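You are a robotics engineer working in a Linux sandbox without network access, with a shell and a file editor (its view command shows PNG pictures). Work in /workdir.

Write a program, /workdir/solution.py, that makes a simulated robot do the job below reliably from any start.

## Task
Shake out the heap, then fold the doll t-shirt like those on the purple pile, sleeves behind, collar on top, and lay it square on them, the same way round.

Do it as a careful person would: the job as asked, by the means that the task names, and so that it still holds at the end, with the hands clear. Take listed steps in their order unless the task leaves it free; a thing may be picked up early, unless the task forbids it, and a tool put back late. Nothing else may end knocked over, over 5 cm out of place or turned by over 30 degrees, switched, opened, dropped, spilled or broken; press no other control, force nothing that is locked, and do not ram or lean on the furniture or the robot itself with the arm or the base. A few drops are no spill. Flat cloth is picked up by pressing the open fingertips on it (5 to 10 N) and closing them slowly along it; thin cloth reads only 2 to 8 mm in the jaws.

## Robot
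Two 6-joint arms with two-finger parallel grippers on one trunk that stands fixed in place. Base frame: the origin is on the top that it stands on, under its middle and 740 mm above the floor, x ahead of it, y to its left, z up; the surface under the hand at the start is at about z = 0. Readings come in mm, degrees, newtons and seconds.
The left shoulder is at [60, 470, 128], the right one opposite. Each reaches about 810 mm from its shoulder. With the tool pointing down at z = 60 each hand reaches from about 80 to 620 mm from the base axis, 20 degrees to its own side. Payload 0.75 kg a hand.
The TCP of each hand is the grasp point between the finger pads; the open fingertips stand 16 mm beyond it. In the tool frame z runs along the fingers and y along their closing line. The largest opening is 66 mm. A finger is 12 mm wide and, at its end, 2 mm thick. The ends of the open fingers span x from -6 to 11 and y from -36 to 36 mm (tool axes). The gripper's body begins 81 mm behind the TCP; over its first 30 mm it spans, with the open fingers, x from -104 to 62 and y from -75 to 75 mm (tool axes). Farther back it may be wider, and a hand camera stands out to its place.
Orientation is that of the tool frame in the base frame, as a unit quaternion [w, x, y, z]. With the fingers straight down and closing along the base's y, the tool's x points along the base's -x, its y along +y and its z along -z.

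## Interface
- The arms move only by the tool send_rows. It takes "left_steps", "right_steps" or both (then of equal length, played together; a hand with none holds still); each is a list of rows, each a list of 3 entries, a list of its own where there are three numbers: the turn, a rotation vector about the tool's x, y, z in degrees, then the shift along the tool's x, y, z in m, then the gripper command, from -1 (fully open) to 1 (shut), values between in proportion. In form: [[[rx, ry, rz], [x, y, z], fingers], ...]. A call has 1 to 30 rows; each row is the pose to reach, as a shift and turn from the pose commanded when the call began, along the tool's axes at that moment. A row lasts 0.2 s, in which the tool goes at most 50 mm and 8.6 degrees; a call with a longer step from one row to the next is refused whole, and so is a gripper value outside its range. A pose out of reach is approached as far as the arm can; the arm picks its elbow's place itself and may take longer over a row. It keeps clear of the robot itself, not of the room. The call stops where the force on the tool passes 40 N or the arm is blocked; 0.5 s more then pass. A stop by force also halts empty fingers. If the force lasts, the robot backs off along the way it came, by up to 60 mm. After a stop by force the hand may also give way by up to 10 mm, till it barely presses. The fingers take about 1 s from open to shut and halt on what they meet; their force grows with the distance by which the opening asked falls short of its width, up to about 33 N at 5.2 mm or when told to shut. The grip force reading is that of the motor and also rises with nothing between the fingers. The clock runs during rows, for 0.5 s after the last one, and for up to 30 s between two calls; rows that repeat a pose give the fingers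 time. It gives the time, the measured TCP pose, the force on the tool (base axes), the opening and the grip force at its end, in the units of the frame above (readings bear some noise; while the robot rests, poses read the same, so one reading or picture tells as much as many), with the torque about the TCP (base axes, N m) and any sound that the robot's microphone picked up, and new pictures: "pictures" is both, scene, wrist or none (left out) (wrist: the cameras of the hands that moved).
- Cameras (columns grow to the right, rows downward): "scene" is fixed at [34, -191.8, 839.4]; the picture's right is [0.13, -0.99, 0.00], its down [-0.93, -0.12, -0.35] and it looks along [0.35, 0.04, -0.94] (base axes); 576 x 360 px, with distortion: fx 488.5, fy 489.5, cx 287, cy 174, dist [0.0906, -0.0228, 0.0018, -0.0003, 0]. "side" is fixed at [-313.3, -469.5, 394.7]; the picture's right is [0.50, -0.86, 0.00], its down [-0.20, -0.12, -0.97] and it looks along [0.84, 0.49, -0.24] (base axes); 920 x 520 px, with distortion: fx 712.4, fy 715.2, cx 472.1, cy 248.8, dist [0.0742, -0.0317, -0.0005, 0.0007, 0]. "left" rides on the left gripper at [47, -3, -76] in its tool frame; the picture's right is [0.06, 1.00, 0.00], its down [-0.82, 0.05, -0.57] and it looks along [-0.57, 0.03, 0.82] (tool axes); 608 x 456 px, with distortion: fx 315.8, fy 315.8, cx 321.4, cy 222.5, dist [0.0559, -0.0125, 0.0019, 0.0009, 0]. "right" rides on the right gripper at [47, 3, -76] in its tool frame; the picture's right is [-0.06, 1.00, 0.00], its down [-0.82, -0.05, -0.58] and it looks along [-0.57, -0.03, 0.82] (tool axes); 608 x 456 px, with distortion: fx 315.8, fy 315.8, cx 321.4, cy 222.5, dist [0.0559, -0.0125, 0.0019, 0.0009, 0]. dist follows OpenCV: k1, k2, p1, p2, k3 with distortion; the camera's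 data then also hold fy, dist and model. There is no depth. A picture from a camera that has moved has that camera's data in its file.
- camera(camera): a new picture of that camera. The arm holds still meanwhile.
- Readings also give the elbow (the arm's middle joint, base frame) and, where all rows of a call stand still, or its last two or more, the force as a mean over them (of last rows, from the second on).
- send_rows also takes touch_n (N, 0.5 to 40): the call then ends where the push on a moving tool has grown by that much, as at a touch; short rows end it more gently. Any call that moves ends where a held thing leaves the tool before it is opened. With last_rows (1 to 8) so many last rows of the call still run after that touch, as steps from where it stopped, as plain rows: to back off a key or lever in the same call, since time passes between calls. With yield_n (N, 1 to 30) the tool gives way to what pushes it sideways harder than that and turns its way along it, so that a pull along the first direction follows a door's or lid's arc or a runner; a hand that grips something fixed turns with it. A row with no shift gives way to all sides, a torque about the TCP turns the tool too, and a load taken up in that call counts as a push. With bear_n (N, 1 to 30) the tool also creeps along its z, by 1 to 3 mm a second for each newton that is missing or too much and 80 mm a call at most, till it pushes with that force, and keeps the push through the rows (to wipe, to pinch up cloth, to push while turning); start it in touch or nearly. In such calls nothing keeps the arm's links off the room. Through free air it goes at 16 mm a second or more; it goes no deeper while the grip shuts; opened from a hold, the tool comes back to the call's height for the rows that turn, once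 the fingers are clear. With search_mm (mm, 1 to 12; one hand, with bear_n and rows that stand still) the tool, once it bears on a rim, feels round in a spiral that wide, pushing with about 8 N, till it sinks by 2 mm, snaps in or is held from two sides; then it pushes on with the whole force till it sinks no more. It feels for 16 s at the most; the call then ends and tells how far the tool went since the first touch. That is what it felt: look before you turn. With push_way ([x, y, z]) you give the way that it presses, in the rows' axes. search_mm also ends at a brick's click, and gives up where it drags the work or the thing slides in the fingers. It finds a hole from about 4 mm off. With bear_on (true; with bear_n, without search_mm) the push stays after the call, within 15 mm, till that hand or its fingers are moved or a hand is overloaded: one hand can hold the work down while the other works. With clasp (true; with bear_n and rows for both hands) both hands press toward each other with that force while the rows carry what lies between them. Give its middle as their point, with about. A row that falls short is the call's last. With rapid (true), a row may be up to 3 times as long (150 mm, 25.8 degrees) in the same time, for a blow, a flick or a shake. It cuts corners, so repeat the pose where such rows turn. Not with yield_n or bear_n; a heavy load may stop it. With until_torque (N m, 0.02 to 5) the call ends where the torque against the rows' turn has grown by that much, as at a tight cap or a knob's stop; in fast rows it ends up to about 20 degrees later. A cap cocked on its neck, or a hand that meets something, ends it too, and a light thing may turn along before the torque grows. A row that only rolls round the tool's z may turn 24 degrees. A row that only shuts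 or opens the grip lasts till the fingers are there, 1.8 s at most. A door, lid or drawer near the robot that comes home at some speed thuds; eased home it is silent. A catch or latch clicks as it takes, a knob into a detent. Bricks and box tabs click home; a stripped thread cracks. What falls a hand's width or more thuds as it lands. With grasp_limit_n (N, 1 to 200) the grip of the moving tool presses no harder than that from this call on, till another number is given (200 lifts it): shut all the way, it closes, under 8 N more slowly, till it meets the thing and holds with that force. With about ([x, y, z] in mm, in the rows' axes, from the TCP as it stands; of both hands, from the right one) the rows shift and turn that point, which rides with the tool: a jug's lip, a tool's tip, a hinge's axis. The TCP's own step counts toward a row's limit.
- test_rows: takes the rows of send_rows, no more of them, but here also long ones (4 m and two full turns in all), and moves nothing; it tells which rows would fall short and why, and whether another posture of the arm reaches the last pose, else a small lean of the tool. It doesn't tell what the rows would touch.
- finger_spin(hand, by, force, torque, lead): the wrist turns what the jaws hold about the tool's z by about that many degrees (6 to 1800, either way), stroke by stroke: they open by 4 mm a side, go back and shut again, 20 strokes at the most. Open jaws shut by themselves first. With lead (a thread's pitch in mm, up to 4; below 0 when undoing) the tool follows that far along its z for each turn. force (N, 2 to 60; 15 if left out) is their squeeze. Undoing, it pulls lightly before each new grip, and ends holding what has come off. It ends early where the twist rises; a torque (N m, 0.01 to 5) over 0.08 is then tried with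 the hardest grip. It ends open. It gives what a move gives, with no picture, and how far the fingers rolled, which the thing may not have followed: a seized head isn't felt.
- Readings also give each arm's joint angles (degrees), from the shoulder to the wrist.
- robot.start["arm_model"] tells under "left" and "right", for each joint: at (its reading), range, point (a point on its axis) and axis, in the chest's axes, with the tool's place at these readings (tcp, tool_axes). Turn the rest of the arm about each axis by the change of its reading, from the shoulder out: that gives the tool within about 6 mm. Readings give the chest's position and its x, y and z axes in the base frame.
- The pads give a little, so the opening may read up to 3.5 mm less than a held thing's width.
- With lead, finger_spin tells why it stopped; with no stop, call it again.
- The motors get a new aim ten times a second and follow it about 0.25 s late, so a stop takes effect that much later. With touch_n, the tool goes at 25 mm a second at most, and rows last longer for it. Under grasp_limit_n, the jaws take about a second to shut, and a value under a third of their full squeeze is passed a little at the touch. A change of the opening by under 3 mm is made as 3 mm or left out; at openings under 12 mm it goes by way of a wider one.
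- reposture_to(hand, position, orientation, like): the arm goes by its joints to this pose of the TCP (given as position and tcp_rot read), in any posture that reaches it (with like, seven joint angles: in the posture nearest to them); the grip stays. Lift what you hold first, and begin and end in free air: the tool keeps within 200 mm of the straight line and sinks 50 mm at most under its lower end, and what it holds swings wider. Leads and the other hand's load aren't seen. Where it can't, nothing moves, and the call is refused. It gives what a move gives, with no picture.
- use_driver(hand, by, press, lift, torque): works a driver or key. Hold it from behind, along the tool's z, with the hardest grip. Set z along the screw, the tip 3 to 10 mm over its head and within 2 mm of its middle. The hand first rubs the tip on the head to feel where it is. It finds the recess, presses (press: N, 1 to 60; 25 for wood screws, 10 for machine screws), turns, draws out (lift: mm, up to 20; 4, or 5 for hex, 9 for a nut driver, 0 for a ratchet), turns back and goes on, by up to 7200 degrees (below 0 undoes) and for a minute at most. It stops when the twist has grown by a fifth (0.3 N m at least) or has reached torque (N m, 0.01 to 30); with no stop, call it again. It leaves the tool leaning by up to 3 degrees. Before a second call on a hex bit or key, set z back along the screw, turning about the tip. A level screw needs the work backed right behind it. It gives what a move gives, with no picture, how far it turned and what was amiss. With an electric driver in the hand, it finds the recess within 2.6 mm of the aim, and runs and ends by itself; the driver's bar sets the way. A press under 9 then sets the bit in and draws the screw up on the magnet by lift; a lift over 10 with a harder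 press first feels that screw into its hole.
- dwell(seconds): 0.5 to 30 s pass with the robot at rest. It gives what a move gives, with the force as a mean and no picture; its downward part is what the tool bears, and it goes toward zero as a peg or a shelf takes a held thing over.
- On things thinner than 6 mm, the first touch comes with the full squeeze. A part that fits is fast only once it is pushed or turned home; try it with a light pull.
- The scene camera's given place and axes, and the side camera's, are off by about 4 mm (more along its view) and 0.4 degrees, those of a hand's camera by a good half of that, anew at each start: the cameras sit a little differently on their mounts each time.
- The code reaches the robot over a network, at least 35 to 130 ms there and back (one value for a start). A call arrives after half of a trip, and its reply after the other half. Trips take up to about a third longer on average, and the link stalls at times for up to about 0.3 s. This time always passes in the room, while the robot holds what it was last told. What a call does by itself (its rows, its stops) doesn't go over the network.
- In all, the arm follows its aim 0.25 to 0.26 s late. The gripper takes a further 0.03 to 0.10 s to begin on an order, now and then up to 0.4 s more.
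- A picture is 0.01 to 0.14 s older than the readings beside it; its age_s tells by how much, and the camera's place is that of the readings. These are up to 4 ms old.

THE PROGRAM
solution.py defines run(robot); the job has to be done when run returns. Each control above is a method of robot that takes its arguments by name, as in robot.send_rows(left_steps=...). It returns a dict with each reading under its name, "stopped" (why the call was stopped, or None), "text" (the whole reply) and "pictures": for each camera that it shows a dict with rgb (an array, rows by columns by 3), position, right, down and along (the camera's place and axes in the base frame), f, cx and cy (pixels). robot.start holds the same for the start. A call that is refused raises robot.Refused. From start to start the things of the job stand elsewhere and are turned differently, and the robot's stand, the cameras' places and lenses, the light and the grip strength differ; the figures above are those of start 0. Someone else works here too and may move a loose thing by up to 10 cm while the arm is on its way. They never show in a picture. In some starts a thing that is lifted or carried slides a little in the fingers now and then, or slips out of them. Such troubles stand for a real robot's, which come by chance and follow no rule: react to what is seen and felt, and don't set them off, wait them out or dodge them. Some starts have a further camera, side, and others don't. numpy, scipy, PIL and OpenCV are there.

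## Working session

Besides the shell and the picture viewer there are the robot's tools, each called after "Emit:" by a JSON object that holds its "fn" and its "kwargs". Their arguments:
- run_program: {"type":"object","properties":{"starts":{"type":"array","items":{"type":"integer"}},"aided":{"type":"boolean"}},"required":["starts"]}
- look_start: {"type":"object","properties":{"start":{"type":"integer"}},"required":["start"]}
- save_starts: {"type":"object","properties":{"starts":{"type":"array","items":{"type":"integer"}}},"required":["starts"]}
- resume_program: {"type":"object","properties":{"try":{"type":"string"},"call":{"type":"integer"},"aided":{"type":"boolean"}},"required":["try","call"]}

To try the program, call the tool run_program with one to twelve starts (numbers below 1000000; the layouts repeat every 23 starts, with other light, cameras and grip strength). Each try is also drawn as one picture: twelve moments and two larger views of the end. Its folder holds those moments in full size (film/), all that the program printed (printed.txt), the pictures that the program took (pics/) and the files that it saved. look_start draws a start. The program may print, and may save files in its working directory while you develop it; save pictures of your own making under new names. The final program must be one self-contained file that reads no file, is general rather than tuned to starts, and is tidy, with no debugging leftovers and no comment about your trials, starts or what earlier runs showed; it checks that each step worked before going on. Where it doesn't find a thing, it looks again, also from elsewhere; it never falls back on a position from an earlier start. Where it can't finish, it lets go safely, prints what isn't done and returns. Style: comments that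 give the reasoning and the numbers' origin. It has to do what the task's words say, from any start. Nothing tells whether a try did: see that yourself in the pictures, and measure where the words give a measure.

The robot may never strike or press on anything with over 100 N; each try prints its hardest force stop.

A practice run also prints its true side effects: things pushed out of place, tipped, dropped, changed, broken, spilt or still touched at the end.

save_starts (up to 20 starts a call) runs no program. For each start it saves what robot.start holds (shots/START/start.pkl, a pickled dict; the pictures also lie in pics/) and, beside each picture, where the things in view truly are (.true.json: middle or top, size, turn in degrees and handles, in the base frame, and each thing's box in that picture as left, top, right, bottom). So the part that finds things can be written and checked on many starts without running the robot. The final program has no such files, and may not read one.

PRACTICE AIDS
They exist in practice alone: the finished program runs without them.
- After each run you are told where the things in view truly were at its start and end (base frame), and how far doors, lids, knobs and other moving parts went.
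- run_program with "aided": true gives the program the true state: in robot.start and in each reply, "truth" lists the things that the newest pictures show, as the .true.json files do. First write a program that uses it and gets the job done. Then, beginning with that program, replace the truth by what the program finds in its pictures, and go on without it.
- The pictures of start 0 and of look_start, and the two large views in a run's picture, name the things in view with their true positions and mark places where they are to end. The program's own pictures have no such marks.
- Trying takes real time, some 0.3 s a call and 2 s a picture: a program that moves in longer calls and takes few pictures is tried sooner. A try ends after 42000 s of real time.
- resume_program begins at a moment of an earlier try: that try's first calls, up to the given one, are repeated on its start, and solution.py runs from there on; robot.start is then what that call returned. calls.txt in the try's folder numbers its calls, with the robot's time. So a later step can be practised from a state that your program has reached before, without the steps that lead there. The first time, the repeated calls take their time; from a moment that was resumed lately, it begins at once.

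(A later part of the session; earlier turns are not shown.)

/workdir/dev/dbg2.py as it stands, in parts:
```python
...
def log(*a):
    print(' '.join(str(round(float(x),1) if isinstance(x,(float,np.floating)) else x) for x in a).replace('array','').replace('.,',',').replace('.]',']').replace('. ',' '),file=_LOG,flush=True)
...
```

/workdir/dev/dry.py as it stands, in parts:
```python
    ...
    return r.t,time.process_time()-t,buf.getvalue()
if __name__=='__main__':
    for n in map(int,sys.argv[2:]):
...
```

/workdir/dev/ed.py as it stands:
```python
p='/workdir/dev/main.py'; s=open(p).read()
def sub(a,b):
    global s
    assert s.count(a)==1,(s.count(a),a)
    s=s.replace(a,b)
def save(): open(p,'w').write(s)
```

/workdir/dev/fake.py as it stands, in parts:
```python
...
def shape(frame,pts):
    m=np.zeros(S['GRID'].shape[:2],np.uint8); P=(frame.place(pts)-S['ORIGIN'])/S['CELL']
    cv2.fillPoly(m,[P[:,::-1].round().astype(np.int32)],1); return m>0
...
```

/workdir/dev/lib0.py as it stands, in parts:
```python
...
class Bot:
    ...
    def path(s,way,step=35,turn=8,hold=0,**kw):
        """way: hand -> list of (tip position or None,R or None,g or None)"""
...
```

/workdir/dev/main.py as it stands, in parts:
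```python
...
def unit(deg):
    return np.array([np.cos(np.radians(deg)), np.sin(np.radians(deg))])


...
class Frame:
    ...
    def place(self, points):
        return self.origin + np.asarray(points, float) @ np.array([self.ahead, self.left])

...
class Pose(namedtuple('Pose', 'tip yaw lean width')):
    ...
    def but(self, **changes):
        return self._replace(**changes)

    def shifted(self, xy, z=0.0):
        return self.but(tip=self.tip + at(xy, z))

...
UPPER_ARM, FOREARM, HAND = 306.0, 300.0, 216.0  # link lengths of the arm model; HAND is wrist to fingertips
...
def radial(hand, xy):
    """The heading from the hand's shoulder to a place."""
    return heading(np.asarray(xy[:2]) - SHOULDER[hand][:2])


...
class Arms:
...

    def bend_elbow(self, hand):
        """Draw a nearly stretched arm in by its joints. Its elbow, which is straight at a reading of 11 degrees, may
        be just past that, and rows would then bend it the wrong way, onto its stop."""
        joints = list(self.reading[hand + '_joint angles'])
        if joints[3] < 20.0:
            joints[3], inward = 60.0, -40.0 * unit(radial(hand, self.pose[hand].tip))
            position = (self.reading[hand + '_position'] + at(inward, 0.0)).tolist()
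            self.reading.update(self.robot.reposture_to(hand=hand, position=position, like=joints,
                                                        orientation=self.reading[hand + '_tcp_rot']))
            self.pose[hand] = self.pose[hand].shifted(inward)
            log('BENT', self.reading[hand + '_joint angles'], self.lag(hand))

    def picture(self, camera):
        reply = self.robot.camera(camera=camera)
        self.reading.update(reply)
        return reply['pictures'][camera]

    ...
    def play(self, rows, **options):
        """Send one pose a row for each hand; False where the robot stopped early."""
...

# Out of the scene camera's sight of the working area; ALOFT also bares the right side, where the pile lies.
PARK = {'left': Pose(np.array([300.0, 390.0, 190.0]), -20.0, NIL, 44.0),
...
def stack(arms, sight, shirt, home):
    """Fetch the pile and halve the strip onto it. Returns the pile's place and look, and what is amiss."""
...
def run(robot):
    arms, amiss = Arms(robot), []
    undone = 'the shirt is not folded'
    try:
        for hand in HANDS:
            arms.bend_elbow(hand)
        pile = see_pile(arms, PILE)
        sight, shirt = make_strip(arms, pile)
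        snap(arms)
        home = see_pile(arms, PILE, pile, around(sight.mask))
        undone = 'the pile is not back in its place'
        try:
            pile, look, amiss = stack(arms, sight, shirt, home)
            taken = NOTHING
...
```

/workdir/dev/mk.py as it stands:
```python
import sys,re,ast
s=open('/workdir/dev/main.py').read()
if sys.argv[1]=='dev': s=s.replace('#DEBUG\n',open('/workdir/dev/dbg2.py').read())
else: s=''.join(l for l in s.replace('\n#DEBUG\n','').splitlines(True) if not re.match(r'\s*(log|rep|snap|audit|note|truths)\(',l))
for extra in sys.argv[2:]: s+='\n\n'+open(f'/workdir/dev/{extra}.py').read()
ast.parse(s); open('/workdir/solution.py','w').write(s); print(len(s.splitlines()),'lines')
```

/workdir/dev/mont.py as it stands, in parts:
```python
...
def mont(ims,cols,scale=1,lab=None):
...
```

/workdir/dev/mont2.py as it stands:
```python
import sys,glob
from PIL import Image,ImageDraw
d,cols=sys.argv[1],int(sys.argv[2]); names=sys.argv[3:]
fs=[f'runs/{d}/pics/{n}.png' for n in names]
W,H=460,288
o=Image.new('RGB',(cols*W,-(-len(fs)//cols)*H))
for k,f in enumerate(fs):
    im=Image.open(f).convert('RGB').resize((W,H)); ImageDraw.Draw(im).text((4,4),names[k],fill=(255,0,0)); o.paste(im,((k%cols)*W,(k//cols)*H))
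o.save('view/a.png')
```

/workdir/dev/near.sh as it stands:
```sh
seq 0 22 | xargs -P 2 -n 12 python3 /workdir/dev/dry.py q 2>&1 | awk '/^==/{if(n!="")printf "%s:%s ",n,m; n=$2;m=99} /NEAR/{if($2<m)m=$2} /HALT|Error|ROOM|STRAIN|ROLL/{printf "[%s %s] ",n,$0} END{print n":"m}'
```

```bash
cd /workdir; cat > /tmp/e.py <<'E'
exec(open('/workdir/dev/ed.py').read())
a=s.index('    def bend_elbow('); b=s.index('    def picture(self')
s=s[:a]+s[b:]
sub('''# Out of the scene camera's sight of the working area;''','''def bend_elbow(arms, hand):
    """A stretched arm's elbow, which is straight at a reading of 11 degrees, may be just past that; a move inward
    would then run it onto its stop. Tilting the hand inward about the wrist bends it the right way first."""
    for _ in range(3):
        if arms.reading[hand + '_joint angles'][3] > 20.0:
            return
        pose, inward = arms.pose[hand], -unit(radial(hand, arms.pose[hand].tip))
        tilted = pose.but(lean=pose.lean + 4.0 * inward).shifted(1.2 * inward)
        arms.play({hand: [tilted.but(tip=tilted.tip + HAND * (tilted.axes - pose.axes)[:, 2])] * 2})
        log('BENT', arms.reading[hand + '_joint angles'])


# Out of the scene camera's sight of the working area;''')
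sub("arms.bend_elbow(hand)","bend_elbow(arms, hand)")
save()
E
python3 /tmp/e.py; python3 dev/mk.py dev; grep -v "^  e \|^ down\|tilt\|^LOOK\|plan\|^  off\|^PILE\|true rel" runs/056_start303/log.txt | cut -c1-230 | tail -42; ls runs/056_start303/pics | grep png | tr '\n' ' '
```

```text
1421 lines
 offset right [-0  2] 99.9
pinch t=121.3 | l [297  62   3] e=[ 3 -5  7] w=4.8 | r [ 217 -221    3] e=[1 4 7] w=4.4
 from [-46  75] [-337   63]
tucked t=127.1 | l [296  65  18] e=[ 5 -5  1] w=4.6 | r [ 211 -227   19] e=[ 2 -2  2] w=4.2
 fill [ 372 -275] [-10   8] 1.0
lying [363  78] 75.2 2.5 | [ 242 -253] 70.2 3.9 | 69.9 351.9
slid t=149.0 | l [596 -25  14] e=[-11 -12   7] w=29.7 | r [ 398 -115    4] e=[-2  3  7] w=30.4
 fill [656  12] [6 4] 1.0
 fill [ 400 -231] [-14  16] 1.0
lying [653   9] 33.0 3.2 | [ 340 -147] 25.0 4.0 | 26.5 349.0
BROUGHT 1.0 [-6  1 -5] 199.7
 grasp [('left', ([473, -37]), -64, ([ 16, -31])), ('right', ([ 494, -115]), -64, ([-9, 18]))]
 offset right [2 2] 92.2
 gauge left at [-10  35] offset [19 11] was [4 4] 8.1
 gauge right at [-14 -22] offset [  4 -19] was [3 1] 6.9
 gauge left at [13 35] offset [ 8 11] was [19 11] 8.1
 gauge right at [ -3 -43] offset [  0 -18] was [  4 -19] 6.8
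 gauge left at [-9 34] offset [21 16] was [ 8 11] 8.4
 gauge left at [ 1 40] offset [21 17] was [21 16] 8.0
pinch t=234.7 | l [483 -19   7] e=[ 0 -6  7] w=6.6 | r [ 514 -127    7] e=[0 6 7] w=8.1
 band -66.7 66.7 grips [ 1 40] [ -3 -43] mid -1.2 z 8.0 6.7 closed [([-1, 35]), ([ -1, -41])]
  at [(([-2,  3, -4]), 6.2), (([-1,  3,  2]), 7.3)]
  at [(([1, 1, 1]), 6.2), (([0, 0, 6]), 7.3)]
  at [(([-1, -2, -0]), 6.2), (([ 2, -2,  3]), 7.3)]
  at [(([ 2, -0,  4]), 6.2), (([ 1, -2,  2]), 7.3)]
  at [(([-0, -1, 14]), 5.9), (([-0,  0,  2]), 7.3)]
MID -1.6
STEER [103   7   6] 2.1 -1.9
HELD pile [ 236 -194] 26.0 lower [([ 9, -4,  0])] corners [[-43, 72, 71], [-68, -83, 58], [76, -91, 49], [77, 80, 46]] oc [[93, 19, 43], [48, -80, 47], [60, -12, 46], [38, -25, 50]] neck [[91, -4, 42]] centre [[2, -13, 57]] top 10
  at [(([ 3, -0,  4]), 5.9), (([3, 2, 1]), 7.3)]
 force [ 0 -1  4] [ 86  39   0  68 -25  43  30]
dragged t=245.4 | l [ 161 -159   62] e=[ 2  2 -4] w=5.9 | r [ 185 -287   58] e=[ 1  6 -1] w=7.3
 roll [7, 0] ends [([-71,  44]), ([-77, -47])]
TOP [82  4  3] 2.8 [ -96 -104] [99 82] in [ 229 -200] 21.5
LAID {'name': 'purple doll t-shirt', 'centre': [231.0, -214.0, 51.0], 'corners': [[142.0, -162.0, 62.0], [180.0, -307.0, 55.0], [329.0, -261.0, 42.0], [261.0, -97.0, 50.0]], 'top_z': 74.0, 'own_corners': [[302.0, -147.0, 45.0], [3
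OVER -7.2
slid t=259.0 | r [ 262 -190   49] e=[ 2 -2  7] w=59.4
TOP [83 -0  0] 3.0 [ -95 -100] [99 86] in [ 229 -200] 21.5
LAID {'name': 'purple doll t-shirt', 'centre': [230.0, -212.0, 50.0], 'corners': [[137.0, -162.0, 57.0], [181.0, -306.0, 56.0], [330.0, -255.0, 44.0], [257.0, -92.0, 50.0]], 'top_z': 70.0, 'own_corners': [[301.0, -145.0, 46.0], [3
SLID 3.2
BROUGHT 1.0 [14  5  0] 311.3
END pile [ 361 -480] -12.0 lower [([ 1, -9, -2])] corners [[-101, -79, 52], [57, -97, 45], [61, 82, 48], [-78, 68, 57]] oc [[80, 15, 45], [33, -86, 43], [48, -17, 46], [26, -25, 50]] neck [[78, -3, 45]] centre [[-13, -15, 50]] top
000_left.png 000_right.png 000_scene.png 000_side.png 002_scene.png 004_right.png 007_scene.png 009_right.png 013_left.png 014_right.png 031_scene.png 033_right.png 040_scene.png 042_right.png 046_left.png 047_right.png 061_scene.png 063_right.png 067_left.png 068_right.png 081_scene.png 083_right.png 090_scene.png 092_left.png 095_right.png 098_side.png 100_scene.png 102_right.png 110_scene.png 112_right.png 122_scene.png 124_right.png 129_left.png 131_right.png 137_left.png 138_right.png 144_left.png 149_left.png 155_side.png 158_side.png 160_scene.png 162_side.png 165_scene.png 166_side.png 170_scene.png 171_side.png 177_scene.png 185_scene.png 187_right.png 196_scene.png 198_right.png 200_scene.png 201_side.png 
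```

```bash
cd /workdir && python3 dev/mont2.py 056_start303 3 090_scene 095_right 122_scene 131_right 138_right 149_left 155_side 162_side 171_side
```

```text
(no output)
```

View /workdir/view/a.png

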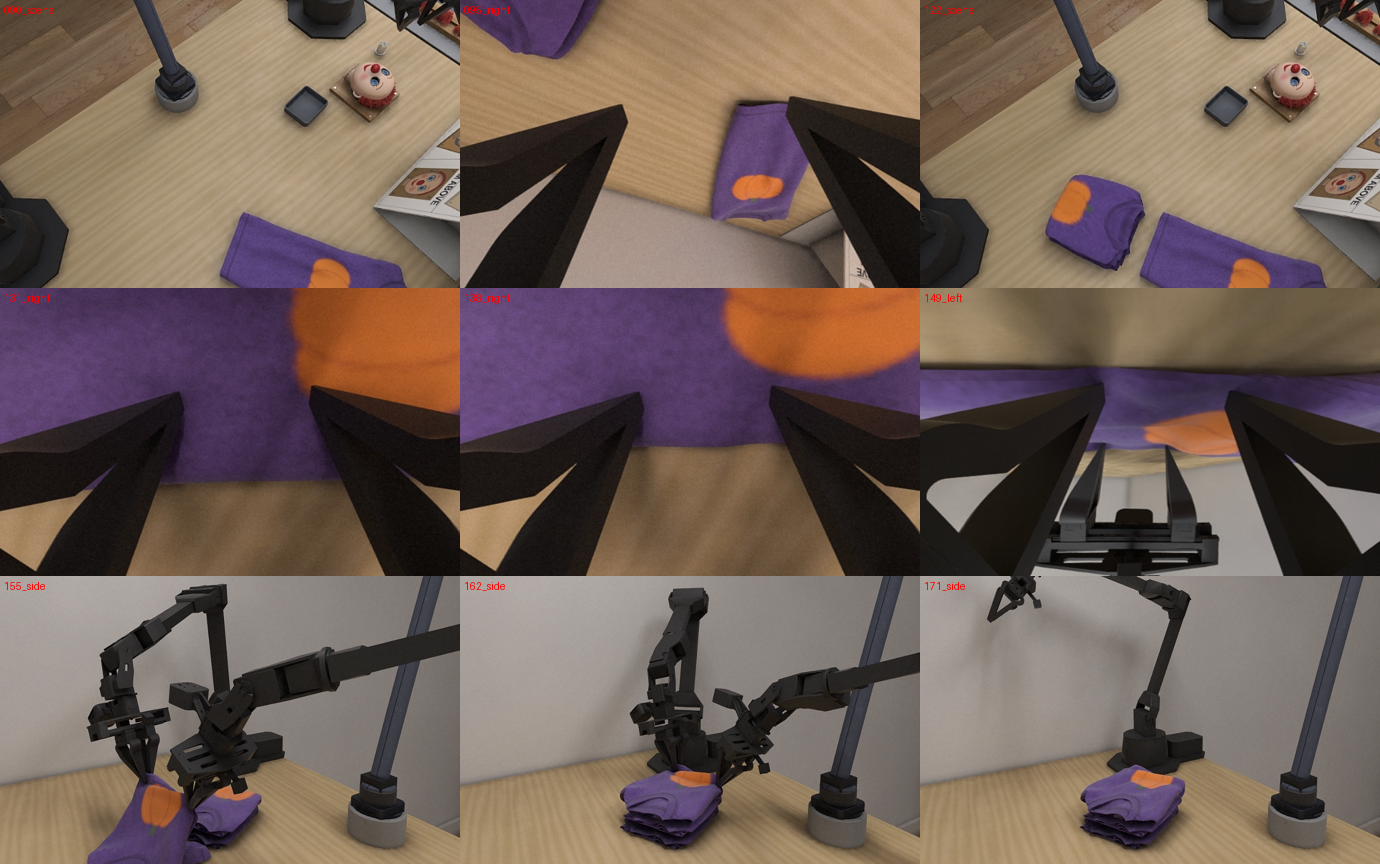

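```bash
cd /workdir && python3 - <<'E'
import json,glob,collections
C=collections.defaultdict(set)
for f in glob.glob('shots/*/pics/*.true.json'):
    n=int(f.split('/')[1]); T=json.load(open(f)); T=T.get('things',T) if isinstance(T,dict) else T
    for t in T:
        if t['name'] in('leaflet','scrap tray'): C[(t['name'],tuple(t['centre'][:2]))].add(n%23)
for k,v in sorted(C.items()): print(k,sorted(v))
E
python3 dev/mk.py final; awk 'length>120{print FNR": "length}' solution.py; python3 -m pyflakes solution.py 2>&1 | head; grep -n -i -E "trial|earlier|debug|start [0-9]|run [0-9]|log\(|snap|truth" solution.py; sed -n '/^def bend_elbow/,/^PARK/p;/^def draw_back/,/^# ---.*squaring/p;/^# ---.*the job/,$p' solution.py
```

```text
('leaflet', (589.0, 335.0)) [0, 1, 2, 3, 4, 5, 6, 7, 8, 9, 10, 12, 13, 14, 15, 16, 17, 18, 19, 20, 22]
('leaflet', (639.0, 335.0)) [11, 21]
('scrap tray', (235.0, 200.0)) [0, 1, 2, 3, 4, 5, 6, 7, 8, 9, 10, 12, 13, 14, 15, 16, 17, 18, 19, 20, 22]
('scrap tray', (285.0, 200.0)) [11, 21]
1331 lines
python3.13: No module named pyflakes
357:        # Ratios of colours do not change with shade. log(blue / green) is about 0.5 on the cloth, 0 on the robot,
358:        # -0.3 on the wood and below -0.5 on the print; log(red / blue) is 0.5 on the wood and over 0.9 on the print.
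359:        tone = np.log(cv2.remap(rgb, u, v, cv2.INTER_LINEAR) + 4.0)
364:        self.wood = shown & ~self.cloth & (blue < -0.12) & (tone[..., 1] > np.log(64.0))
def bend_elbow(arms, hand):
    """A stretched arm's elbow, which is straight at a reading of 11 degrees, may be just past that; a move inward
    would then run it onto its stop. Tilting the hand inward about the wrist bends it the right way first."""
    for _ in range(3):
        if arms.reading[hand + '_joint angles'][3] > 20.0:
            return
        pose, inward = arms.pose[hand], -unit(radial(hand, arms.pose[hand].tip))
        tilted = pose.but(lean=pose.lean + 4.0 * inward).shifted(1.2 * inward)
        arms.play({hand: [tilted.but(tip=tilted.tip + HAND * (tilted.axes - pose.axes)[:, 2])] * 2})


# Out of the scene camera's sight of the working area; ALOFT also bares the right side, where the pile lies.
PARK = {'left': Pose(np.array([300.0, 390.0, 190.0]), -20.0, NIL, 44.0),
def draw_back(arms, pile, former):
    """Slide a shirt that was lost on its way off the pile, by its yoke, till it is within 90 mm of its former place."""
    for _ in range(3):
        cloth = GRID[see_shirt(arms, pile.moved(-60.0)).mask]  # its collar may have come as far as the pile's
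        ahead = former.local(cloth)[:, 0]
        if ahead.max() > -90.0:
            return
        spots = np.linspace(cloth[ahead > ahead.max() - 100.0].mean(0), former.place([-110.0, 0.0]), 16)
        heights = np.interp(pile.local(spots)[:, 0] - FOLDED_HALF[0], (0.0, 60.0), (STACK_FACE, 18.0))  # down its side
        way = [Pose(at(spot, z), former.angle - 90.0, NIL, 30.0) for spot, z in zip(spots, heights)]
        press_and_slide(arms, {'left': way})


def lay_on(arms, sight, shirt, pile):
    """Halve the strip onto the pile. If a pinch fails or slips, the waist is taken again, halved by then or not."""
    for _ in range(3):
        try:
            return halve_onto(arms, *take_waist(arms, sight, shirt), pile)
        except Halt as why:
            trouble = why
        release(arms)
        draw_back(arms, pile, shirt.frame)
        sight, shirt = see_lying(arms, pile, shirt.frame)
    raise trouble


# ---------------------------------------------------------------- squaring the pile
# ---------------------------------------------------------------- the job
def stack(arms, sight, shirt, home):
    """Fetch the pile and halve the strip onto it. Returns the pile's place and look, and what is amiss."""
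    # The pile's collar end comes to lie 25 behind the hem. The hands make up for the slack as they draw the strip.
    stage = shirt.frame.moved(-shirt.length - 25.0 - FOLDED_HALF[0])
    fetched = bring(arms, home, PILE, stage, (22.0, 16.0, 8.0), sight.mask)
    lay_on(arms, sight, shirt, fetched)
    pile, look, collar = centre_top(arms, fetched)
    return line_up_folds(arms, pile, look, fetched), look, flaws(pile, look, collar)


def run(robot):
    arms, amiss = Arms(robot), []
    undone = 'the shirt is not folded'
    try:
        for hand in HANDS:
            bend_elbow(arms, hand)
        pile = see_pile(arms, PILE)
        sight, shirt = make_strip(arms, pile)
        home = see_pile(arms, PILE, pile, around(sight.mask))
        undone = 'the pile is not back in its place'
        try:
            pile, look, amiss = stack(arms, sight, shirt, home)
            taken = NOTHING
        except Halt as why:  # the pile goes back all the same
            amiss, look, taken = [f'the shirt is not laid square on the pile, as {why}'], PILE, sight.mask
            release(arms)
            pile = see_pile(arms, look, hidden=around(taken))
        # This slack leaves all its shirts well within the 50 mm and 30 degrees that they may end off.
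        bring(arms, pile, look, clear_of_arm(home), (18.0, 20.0, 10.0), taken)
        park(arms, aloft=True)
    except (Halt, robot.Refused) as why:
        amiss.append(f'{undone}, as {why}')
        release(arms)
    print('Not done: ' + '; '.join(amiss) if amiss else 'The shirt lies folded on the pile.')
```

```bash
cd /workdir && sh dev/near.sh; python3 dev/mk.py final; cp dev/main.py dev/main_060.py; cp solution.py dev/final_060.py; md5sum solution.py
```

```text
[ KeyError: 'PILES'] [ KeyError: 'PILES'] :
1331 lines
8643ae3005f9e9a5abb0d40baa228f28  solution.py
```

Emit:
{"fn": "run_program", "kwargs": {"starts": [311,312,313,314,315,316,317,318,319,320,321,322]}}

```text
start 311: the program ran to its end; ended at 243 s after 128 calls; force stops 0; side effects: none; picture: runs/060_start311/film.png
truly, at the start (base frame, mm): purple doll t-shirt middle [354.0, -100.0, 21.0], its own corners (two of the hem, then the upper outer ends) [[279.0, -167.0, 2.0], [331.0, -162.0, 21.0], [431.0, -196.0, 3.0], [334.0, -2.0, 1.0]], the middle of its top edge [434.0, -145.0, 8.0], 27% lying open; scrap tray middle [235.0, 200.0, 11.0], turned -86.0 degrees; folded doll t-shirt middle [347.0, -470.0, 30.0], turned -79.0 degrees; folded doll t-shirt middle [355.0, -459.0, 10.0], turned -81.0 degrees; blue eye middle [314.0, 317.0, 64.0], turned -90.0 degrees
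truly, at the end (base frame, mm): purple doll t-shirt middle [337.0, -464.0, 52.0], its own corners (two of the hem, then the upper outer ends) [[413.0, -442.0, 46.0], [392.0, -489.0, 49.0], [369.0, -432.0, 49.0], [370.0, -485.0, 52.0]], the middle of its top edge [429.0, -453.0, 42.0], 27% lying open; blue eye middle [314.0, 317.0, 64.0], turned -90.0 degrees; scrap tray middle [235.0, 200.0, 11.0], turned -86.0 degrees; leaflet middle [589.0, 335.0, 133.0], turned -90.0 degrees; folded doll t-shirt middle [363.0, -460.0, 30.0], turned -81.0 degrees; folded doll t-shirt middle [355.0, -460.0, 10.0], turned -86.0 degrees
The shirt lies folded on the pile.

start 312: the program ran to its end; ended at 258 s after 136 calls; force stops 0; side effects: none; picture: runs/060_start312/film.png
truly, at the start (base frame, mm): purple doll t-shirt middle [307.0, -136.0, 21.0], its own corners (two of the hem, then the upper outer ends) [[258.0, -223.0, 2.0], [306.0, -201.0, 21.0], [411.0, -202.0, 3.0], [257.0, -50.0, 1.0]], the middle of its top edge [397.0, -153.0, 8.0], 26% lying open; scrap tray middle [235.0, 200.0, 11.0], turned -86.0 degrees; folded doll t-shirt middle [430.0, -455.0, 30.0], turned -65.0 degrees; folded doll t-shirt middle [436.0, -443.0, 10.0], turned -67.0 degrees
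truly, at the end (base frame, mm): purple doll t-shirt middle [422.0, -458.0, 53.0], its own corners (two of the hem, then the upper outer ends) [[498.0, -439.0, 48.0], [501.0, -463.0, 45.0], [436.0, -416.0, 48.0], [468.0, -468.0, 59.0]], the middle of its top edge [501.0, -419.0, 49.0], 28% lying open; blue eye middle [314.0, 317.0, 64.0], turned -90.0 degrees; scrap tray middle [235.0, 200.0, 11.0], turned -86.0 degrees; leaflet middle [589.0, 335.0, 133.0], turned -90.0 degrees; folded doll t-shirt middle [433.0, -451.0, 30.0], turned -65.0 degrees; folded doll t-shirt middle [432.0, -447.0, 10.0], turned -68.0 degrees
The shirt lies folded on the pile.

start 313: the program ran to its end; ended at 347 s after 179 calls; force stops 0; side effects: none; picture: runs/060_start313/film.png
truly, at the start (base frame, mm): purple doll t-shirt middle [361.0, -126.0, 21.0], its own corners (two of the hem, then the upper outer ends) [[334.0, -223.0, 2.0], [375.0, -190.0, 21.0], [477.0, -165.0, 3.0], [291.0, -55.0, 1.0]], the middle of its top edge [452.0, -121.0, 8.0], 27% lying open; scrap tray middle [235.0, 200.0, 11.0], turned -86.0 degrees; folded doll t-shirt middle [405.0, -473.0, 30.0], turned -120.0 degrees; folded doll t-shirt middle [413.0, -474.0, 10.0], turned -123.0 degrees
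truly, at the end (base frame, mm): purple doll t-shirt middle [392.0, -481.0, 51.0], its own corners (two of the hem, then the upper outer ends) [[446.0, -525.0, 47.0], [403.0, -547.0, 49.0], [390.0, -507.0, 59.0], [428.0, -494.0, 49.0]], the middle of its top edge [468.0, -541.0, 43.0], 29% lying open; scrap tray middle [235.0, 200.0, 11.0], turned -86.0 degrees; leaflet middle [589.0, 335.0, 133.0], turned -90.0 degrees; folded doll t-shirt middle [422.0, -487.0, 30.0], turned -122.0 degrees; folded doll t-shirt middle [408.0, -481.0, 10.0], turned -125.0 degrees
The shirt lies folded on the pile.

start 314: the program ran to its end; ended at 263 s after 136 calls; force stops 0; side effects: none; picture: runs/060_start314/film.png
truly, at the start (base frame, mm): purple doll t-shirt middle [316.0, -135.0, 21.0], its own corners (two of the hem, then the upper outer ends) [[288.0, -232.0, 2.0], [329.0, -199.0, 21.0], [432.0, -175.0, 3.0], [247.0, -63.0, 1.0]], the middle of its top edge [407.0, -130.0, 8.0], 27% lying open; blue eye middle [314.0, 353.0, 64.0], turned -90.0 degrees; blue eye middle [314.0, 317.0, 64.0], turned -90.0 degrees; leaflet middle [589.0, 335.0, 133.0], turned -90.0 degrees; folded doll t-shirt middle [336.0, -401.0, 30.0], turned -83.0 degrees; folded doll t-shirt middle [346.0, -393.0, 10.0], turned -86.0 degrees; scrap tray middle [235.0, 200.0, 11.0], turned -86.0 degrees
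truly, at the end (base frame, mm): purple doll t-shirt middle [339.0, -408.0, 53.0], its own corners (two of the hem, then the upper outer ends) [[410.0, -385.0, 47.0], [417.0, -428.0, 44.0], [387.0, -357.0, 49.0], [386.0, -435.0, 54.0]], the middle of its top edge [429.0, -398.0, 43.0], 27% lying open; blue eye middle [314.0, 353.0, 64.0], turned -90.0 degrees; blue eye middle [314.0, 317.0, 64.0], turned -90.0 degrees; scrap tray middle [235.0, 200.0, 11.0], turned -86.0 degrees; leaflet middle [589.0, 335.0, 133.0], turned -90.0 degrees; folded doll t-shirt middle [354.0, -397.0, 30.0], turned -81.0 degrees; folded doll t-shirt middle [361.0, -393.0, 10.0], turned -83.0 degrees
The shirt lies folded on the pile.

start 315: the program ran to its end; ended at 285 s after 150 calls; force stops 0; side effects: none; picture: runs/060_start315/film.png
truly, at the start (base frame, mm): purple doll t-shirt middle [380.0, -126.0, 21.0], its own corners (two of the hem, then the upper outer ends) [[356.0, -224.0, 2.0], [396.0, -190.0, 21.0], [498.0, -161.0, 3.0], [308.0, -57.0, 1.0]], the middle of its top edge [471.0, -118.0, 8.0], 26% lying open; blue eye middle [314.0, 353.0, 64.0], turned -90.0 degrees; blue eye middle [314.0, 317.0, 64.0], turned -90.0 degrees; leaflet middle [589.0, 335.0, 133.0], turned -90.0 degrees; folded doll t-shirt middle [386.0, -427.0, 30.0], turned -117.0 degrees; scrap tray middle [235.0, 200.0, 11.0], turned -86.0 degrees; folded doll t-shirt middle [394.0, -429.0, 10.0], turned -120.0 degrees
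truly, at the end (base frame, mm): purple doll t-shirt middle [376.0, -425.0, 52.0], its own corners (two of the hem, then the upper outer ends) [[460.0, -431.0, 47.0], [411.0, -478.0, 51.0], [433.0, -404.0, 50.0], [391.0, -448.0, 49.0]], the middle of its top edge [461.0, -474.0, 42.0], 29% lying open; blue eye middle [314.0, 353.0, 64.0], turned -90.0 degrees; blue eye middle [314.0, 317.0, 64.0], turned -90.0 degrees; scrap tray middle [235.0, 200.0, 11.0], turned -86.0 degrees; leaflet middle [589.0, 335.0, 133.0], turned -90.0 degrees; folded doll t-shirt middle [386.0, -430.0, 30.0], turned -118.0 degrees; folded doll t-shirt middle [381.0, -433.0, 10.0], turned -119.0 degrees
The shirt lies folded on the pile.

start 316: the program ran to its end; ended at 178 s after 94 calls; force stops 0; side effects: none; picture: runs/060_start316/film.png
truly, at the start (base frame, mm): purple doll t-shirt middle [285.0, -181.0, 21.0], its own corners (two of the hem, then the upper outer ends) [[215.0, -253.0, 2.0], [266.0, -244.0, 21.0], [368.0, -272.0, 3.0], [258.0, -85.0, 1.0]], the middle of its top edge [368.0, -221.0, 8.0], 27% lying open; blue eye middle [314.0, 353.0, 64.0], turned -90.0 degrees; blue eye middle [314.0, 317.0, 64.0], turned -90.0 degrees; leaflet middle [589.0, 335.0, 133.0], turned -90.0 degrees; folded doll t-shirt middle [312.0, -421.0, 30.0], turned -98.0 degrees; folded doll t-shirt middle [320.0, -426.0, 10.0], turned -101.0 degrees; scrap tray middle [235.0, 200.0, 11.0], turned -86.0 degrees
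truly, at the end (base frame, mm): purple doll t-shirt middle [501.0, -56.0, 8.0], its own corners (two of the hem, then the upper outer ends) [[331.0, -127.0, 3.0], [355.0, -148.0, 1.0], [567.0, 9.0, 1.0], [583.0, -28.0, 5.0]], the middle of its top edge [639.0, 12.0, 2.0], 51% lying open; blue eye middle [314.0, 353.0, 64.0], turned -90.0 degrees; blue eye middle [314.0, 317.0, 64.0], turned -90.0 degrees; folded doll t-shirt middle [312.0, -421.0, 30.0], turned -98.0 degrees; folded doll t-shirt middle [320.0, -426.0, 10.0], turned -101.0 degrees; scrap tray middle [235.0, 200.0, 11.0], turned -86.0 degrees; leaflet middle [589.0, 335.0, 133.0], turned -90.0 degrees
Not done: the shirt is not folded, as the two hands cannot both reach the shirt

start 317: the program ran to its end; ended at 264 s after 125 calls; force stops 0; side effects: none; picture: runs/060_start317/film.png
truly, at the start (base frame, mm): purple doll t-shirt middle [368.0, -197.0, 21.0], its own corners (two of the hem, then the upper outer ends) [[308.0, -277.0, 2.0], [358.0, -261.0, 21.0], [463.0, -275.0, 3.0], [329.0, -105.0, 1.0]], the middle of its top edge [455.0, -224.0, 8.0], 26% lying open; folded doll t-shirt middle [418.0, -426.0, 30.0], turned -80.0 degrees; folded doll t-shirt middle [427.0, -415.0, 10.0], turned -83.0 degrees; scrap tray middle [235.0, 200.0, 11.0], turned -86.0 degrees
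truly, at the end (base frame, mm): purple doll t-shirt middle [399.0, -427.0, 52.0], its own corners (two of the hem, then the upper outer ends) [[461.0, -390.0, 50.0], [457.0, -451.0, 48.0], [425.0, -403.0, 48.0], [440.0, -454.0, 58.0]], the middle of its top edge [495.0, -411.0, 43.0], 30% lying open; scrap tray middle [235.0, 200.0, 11.0], turned -86.0 degrees; leaflet middle [589.0, 335.0, 133.0], turned -90.0 degrees; folded doll t-shirt middle [421.0, -423.0, 30.0], turned -80.0 degrees; folded doll t-shirt middle [417.0, -418.0, 10.0], turned -80.0 degrees
The shirt lies folded on the pile.

start 318: the program ran to its end; ended at 245 s after 119 calls; force stops 0; side effects: none; picture: runs/060_start318/film.png
truly, at the start (base frame, mm): purple doll t-shirt middle [358.0, -210.0, 21.0], its own corners (two of the hem, then the upper outer ends) [[308.0, -297.0, 2.0], [356.0, -275.0, 21.0], [462.0, -276.0, 3.0], [309.0, -123.0, 1.0]], the middle of its top edge [448.0, -227.0, 8.0], 27% lying open; blue eye middle [314.0, 353.0, 64.0], turned -90.0 degrees; folded doll t-shirt middle [444.0, -480.0, 30.0], turned -62.0 degrees; blue eye middle [314.0, 317.0, 64.0], turned -90.0 degrees; folded doll t-shirt middle [449.0, -470.0, 10.0], turned -65.0 degrees; leaflet middle [589.0, 335.0, 133.0], turned -90.0 degrees; scrap tray middle [235.0, 200.0, 11.0], turned -86.0 degrees
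truly, at the end (base frame, mm): purple doll t-shirt middle [433.0, -483.0, 54.0], its own corners (two of the hem, then the upper outer ends) [[480.0, -419.0, 46.0], [506.0, -469.0, 47.0], [445.0, -449.0, 49.0], [466.0, -484.0, 53.0]], the middle of its top edge [515.0, -440.0, 42.0], 27% lying open; blue eye middle [314.0, 353.0, 64.0], turned -90.0 degrees; blue eye middle [314.0, 317.0, 64.0], turned -90.0 degrees; scrap tray middle [235.0, 200.0, 11.0], turned -86.0 degrees; leaflet middle [589.0, 335.0, 133.0], turned -90.0 degrees; folded doll t-shirt middle [447.0, -473.0, 30.0], turned -59.0 degrees; folded doll t-shirt middle [448.0, -473.0, 10.0], turned -60.0 degrees
The shirt lies folded on the pile.

start 319: the program ran to its end; ended at 287 s after 146 calls; force stops 0; side effects: none; picture: runs/060_start319/film.png
truly, at the start (base frame, mm): purple doll t-shirt middle [371.0, -115.0, 21.0], its own corners (two of the hem, then the upper outer ends) [[328.0, -205.0, 2.0], [374.0, -180.0, 21.0], [479.0, -174.0, 3.0], [316.0, -32.0, 1.0]], the middle of its top edge [462.0, -126.0, 8.0], 27% lying open; blue eye middle [314.0, 353.0, 64.0], turned -90.0 degrees; blue eye middle [314.0, 317.0, 64.0], turned -90.0 degrees; leaflet middle [589.0, 335.0, 133.0], turned -90.0 degrees; folded doll t-shirt middle [371.0, -375.0, 30.0], turned -110.0 degrees; folded doll t-shirt middle [379.0, -380.0, 10.0], turned -113.0 degrees; scrap tray middle [235.0, 200.0, 11.0], turned -86.0 degrees
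truly, at the end (base frame, mm): purple doll t-shirt middle [364.0, -381.0, 51.0], its own corners (two of the hem, then the upper outer ends) [[438.0, -363.0, 51.0], [356.0, -490.0, 30.0], [402.0, -398.0, 45.0], [378.0, -421.0, 49.0]], the middle of its top edge [450.0, -428.0, 42.0], 32% lying open; blue eye middle [314.0, 353.0, 64.0], turned -90.0 degrees; blue eye middle [314.0, 317.0, 64.0], turned -90.0 degrees; scrap tray middle [235.0, 200.0, 11.0], turned -86.0 degrees; leaflet middle [589.0, 335.0, 133.0], turned -90.0 degrees; folded doll t-shirt middle [387.0, -379.0, 30.0], turned -114.0 degrees; folded doll t-shirt middle [376.0, -389.0, 10.0], turned -116.0 degrees
The shirt lies folded on the pile.

start 320: the program ran to its end; ended at 262 s after 137 calls; force stops 0; side effects: none; picture: runs/060_start320/film.png
truly, at the start (base frame, mm): purple doll t-shirt middle [416.0, -178.0, 21.0], its own corners (two of the hem, then the upper outer ends) [[342.0, -246.0, 2.0], [394.0, -240.0, 21.0], [494.0, -273.0, 3.0], [395.0, -81.0, 1.0]], the middle of its top edge [496.0, -222.0, 8.0], 27% lying open; folded doll t-shirt middle [393.0, -377.0, 30.0], turned -109.0 degrees; folded doll t-shirt middle [401.0, -383.0, 10.0], turned -112.0 degrees; scrap tray middle [285.0, 200.0, 11.0], turned -86.0 degrees
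truly, at the end (base frame, mm): purple doll t-shirt middle [390.0, -372.0, 52.0], its own corners (two of the hem, then the upper outer ends) [[468.0, -372.0, 45.0], [431.0, -418.0, 50.0], [447.0, -362.0, 50.0], [419.0, -410.0, 54.0]], the middle of its top edge [481.0, -401.0, 42.0], 30% lying open; scrap tray middle [285.0, 200.0, 11.0], turned -86.0 degrees; leaflet middle [639.0, 335.0, 133.0], turned -90.0 degrees; folded doll t-shirt middle [402.0, -371.0, 30.0], turned -107.0 degrees; folded doll t-shirt middle [398.0, -379.0, 10.0], turned -108.0 degrees
The shirt lies folded on the pile.

start 321: the program ran to its end; ended at 289 s after 146 calls; force stops 0; side effects: none; picture: runs/060_start321/film.png
truly, at the start (base frame, mm): purple doll t-shirt middle [342.0, -105.0, 21.0], its own corners (two of the hem, then the upper outer ends) [[256.0, -156.0, 2.0], [309.0, -160.0, 21.0], [400.0, -213.0, 3.0], [342.0, -5.0, 1.0]], the middle of its top edge [412.0, -164.0, 8.0], 26% lying open; blue eye middle [314.0, 353.0, 64.0], turned -90.0 degrees; folded doll t-shirt middle [307.0, -406.0, 30.0], turned -66.0 degrees; blue eye middle [314.0, 317.0, 64.0], turned -90.0 degrees; folded doll t-shirt middle [313.0, -394.0, 10.0], turned -69.0 degrees; leaflet middle [589.0, 335.0, 133.0], turned -90.0 degrees; scrap tray middle [235.0, 200.0, 11.0], turned -86.0 degrees
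truly, at the end (base frame, mm): purple doll t-shirt middle [296.0, -412.0, 53.0], its own corners (two of the hem, then the upper outer ends) [[355.0, -369.0, 48.0], [360.0, -423.0, 50.0], [320.0, -392.0, 47.0], [319.0, -364.0, 49.0]], the middle of its top edge [384.0, -387.0, 43.0], 29% lying open; blue eye middle [314.0, 353.0, 64.0], turned -90.0 degrees; blue eye middle [314.0, 317.0, 64.0], turned -90.0 degrees; scrap tray middle [235.0, 200.0, 11.0], turned -86.0 degrees; leaflet middle [589.0, 335.0, 133.0], turned -90.0 degrees; folded doll t-shirt middle [311.0, -401.0, 30.0], turned -68.0 degrees; folded doll t-shirt middle [310.0, -397.0, 10.0], turned -71.0 degrees
The shirt lies folded on the pile.

start 322: the program ran to its end; ended at 259 s after 124 calls; force stops 0; side effects: none; picture: runs/060_start322/film.png
truly, at the start (base frame, mm): purple doll t-shirt middle [400.0, -124.0, 21.0], its own corners (two of the hem, then the upper outer ends) [[365.0, -219.0, 2.0], [409.0, -189.0, 21.0], [513.0, -172.0, 3.0], [336.0, -48.0, 1.0]], the middle of its top edge [491.0, -126.0, 8.0], 26% lying open; blue eye middle [314.0, 353.0, 64.0], turned -90.0 degrees; blue eye middle [314.0, 317.0, 64.0], turned -90.0 degrees; folded doll t-shirt middle [313.0, -485.0, 30.0], turned -68.0 degrees; folded doll t-shirt middle [319.0, -473.0, 10.0], turned -70.0 degrees; leaflet middle [589.0, 335.0, 133.0], turned -90.0 degrees; scrap tray middle [235.0, 200.0, 11.0], turned -86.0 degrees
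truly, at the end (base frame, mm): purple doll t-shirt middle [308.0, -489.0, 53.0], its own corners (two of the hem, then the upper outer ends) [[373.0, -438.0, 45.0], [370.0, -502.0, 50.0], [333.0, -463.0, 50.0], [348.0, -516.0, 53.0]], the middle of its top edge [397.0, -452.0, 42.0], 29% lying open; blue eye middle [314.0, 353.0, 64.0], turned -90.0 degrees; blue eye middle [314.0, 317.0, 64.0], turned -90.0 degrees; scrap tray middle [235.0, 200.0, 11.0], turned -86.0 degrees; leaflet middle [589.0, 335.0, 133.0], turned -90.0 degrees; folded doll t-shirt middle [321.0, -473.0, 30.0], turned -69.0 degrees; folded doll t-shirt middle [322.0, -469.0, 10.0], turned -71.0 degrees
The shirt lies folded on the pile.
```

```bash
cd /workdir; cat dev/topu.py | head -30; cat > dev/fin.py <<'E'
"""end views of a final-build run: the last picture that shows the stack, rectified in its fitted frame"""
import sys,glob,json,numpy as np,cv2
from PIL import Image
sys.path.insert(0,'/workdir/dev'); from mont import mont
S={}; exec(open('/workdir/dev/main.py').read().replace('#DEBUG','def log(*a): pass'),S)
def load(f):
    p=json.load(open(f[:-4]+'.json')); p={k:(np.array(v) if isinstance(v,list) else v) for k,v in p.items()}; p['rgb']=np.array(Image.open(f).convert('RGB')); return p
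def rect(p,fr,z,half=135,res=0.8):
    a=np.arange(half,-half,-res); pts=fr.place(np.stack(np.meshgrid(a,a,indexing='ij'),-1))
    u,v=S['project'](p,np.dstack([pts,np.full(pts.shape[:2],z)])); im=cv2.remap(p['rgb'],u,v,cv2.INTER_CUBIC)[...,::-1].copy()
    for m,c in ((0,(0,255,0)),(25,(0,0,255))):
        for s in (-1,1):
            im[int((half+s*(89+m))/res),::5]=c; im[::5,int((half+s*(81.5+m))/res)]=c
    return im
if __name__=='__main__':
    run=sys.argv[1]; ims=[];lab=[]
    for item in sys.argv[3:]:
        n,x,y,a=item.split(','); fr=S['Frame']((float(x),float(y)),float(a)+90)
        fs=[f for f in sorted(glob.glob(f'/workdir/runs/{run}_start{n}/pics/*.png')) if 'side' not in f]
        ims.append(rect(load(fs[-1]),fr,52.0)); lab.append(n+' '+fs[-1].split('/')[-1][:-4])
    cv2.imwrite('/workdir/view/a.png',mont(ims,int(sys.argv[2]),1,lab))
E
python3 dev/fin.py 060 6 311,363,-460,-81 312,433,-451,-65 313,422,-487,-122 314,354,-397,-81 315,386,-430,-118 317,421,-423,-80 318,447,-473,-59 319,387,-379,-114 320,402,-371,-107 321,311,-401,-68 322,321,-473,-69; ls runs/060_start316/pics runs/060_start319/pics | grep png | tr '\n' ' '
```

```text
"""topu.py run starts res cols [first|last|both|all] : packet after laying/squaring, in the pile's axes (dev log, unaided)"""
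import sys,glob,re
sys.path.insert(0,'/workdir/dev')
from geo import *; from mont import mont
from fake import S
run=sys.argv[1]; res=float(sys.argv[3]); cols=int(sys.argv[4]); mode=sys.argv[5]; ims=[];lab=[]
for s in sys.argv[2].split(','):
    d=f'/workdir/runs/{run}_start{s}'; sc=sorted(glob.glob(d+'/pics/*_scene.png'))
    L=open(d+'/log.txt').read().split('\n'); k=[i for i,l in enumerate(L) if l.startswith('TOP')]
    if not k: continue
    n=sum(1 for l in L[k[0]:] if l.startswith('  plan')); i=len(sc)-1-n-2
    idx=list(range(i-len(k)+1,i+1))
    for q in {'first':[0],'last':[-1],'both':[0,-1],'all':range(len(k))}[mode]:
        p=[float(x) for x in re.findall(r'-?\d+\.?\d*',L[k[q]].split(' in ')[1])]; F=S['Frame'](p[:2],p[2])
        pic=load_pic(sc[idx[q]]); a,b=np.meshgrid(np.arange(118,-118,-res),np.arange(120,-120,-res),indexing='ij')
        uv=project(pic,np.dstack([F.place(np.stack([a,b],-1)),np.full(a.shape,54.)])).astype(np.float32)
        im=cv2.remap(pic['rgb'],uv[...,0],uv[...,1],cv2.INTER_CUBIC)[:,:,::-1]; im=(255*(im/255.)**.7).astype(np.uint8).copy()
        for y in (-81,81): im[::5,int((120-y)/res)]=(0,255,0)
        for x in (-89,89): im[int((118-x)/res),::5]=(0,255,0)
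        ims.append(im); lab.append(s)
cv2.imwrite('/workdir/view/a.png',mont(ims,cols,1,lab))
000_left.png 000_right.png 000_scene.png 000_side.png 002_scene.png 004_scene.png 006_left.png 007_right.png 025_scene.png 030_scene.png 032_left.png 033_right.png 047_scene.png 049_left.png 050_right.png 064_scene.png 069_scene.png 073_scene.png 077_scene.png 081_scene.png 085_scene.png 089_scene.png 093_scene.png 099_scene.png 103_scene.png 107_scene.png 000_left.png 000_right.png 000_scene.png 000_side.png 002_scene.png 004_scene.png 006_left.png 007_right.png 025_scene.png 030_scene.png 035_scene.png 037_right.png 054_scene.png 056_left.png 057_right.png 070_scene.png 075_scene.png 077_scene.png 086_scene.png 095_scene.png 097_right.png 103_left.png 104_right.png 110_left.png 111_right.png 118_left.png 119_right.png 125_right.png 134_scene.png 138_scene.png 146_scene.png 156_scene.png 164_scene.png 170_scene.png 
```

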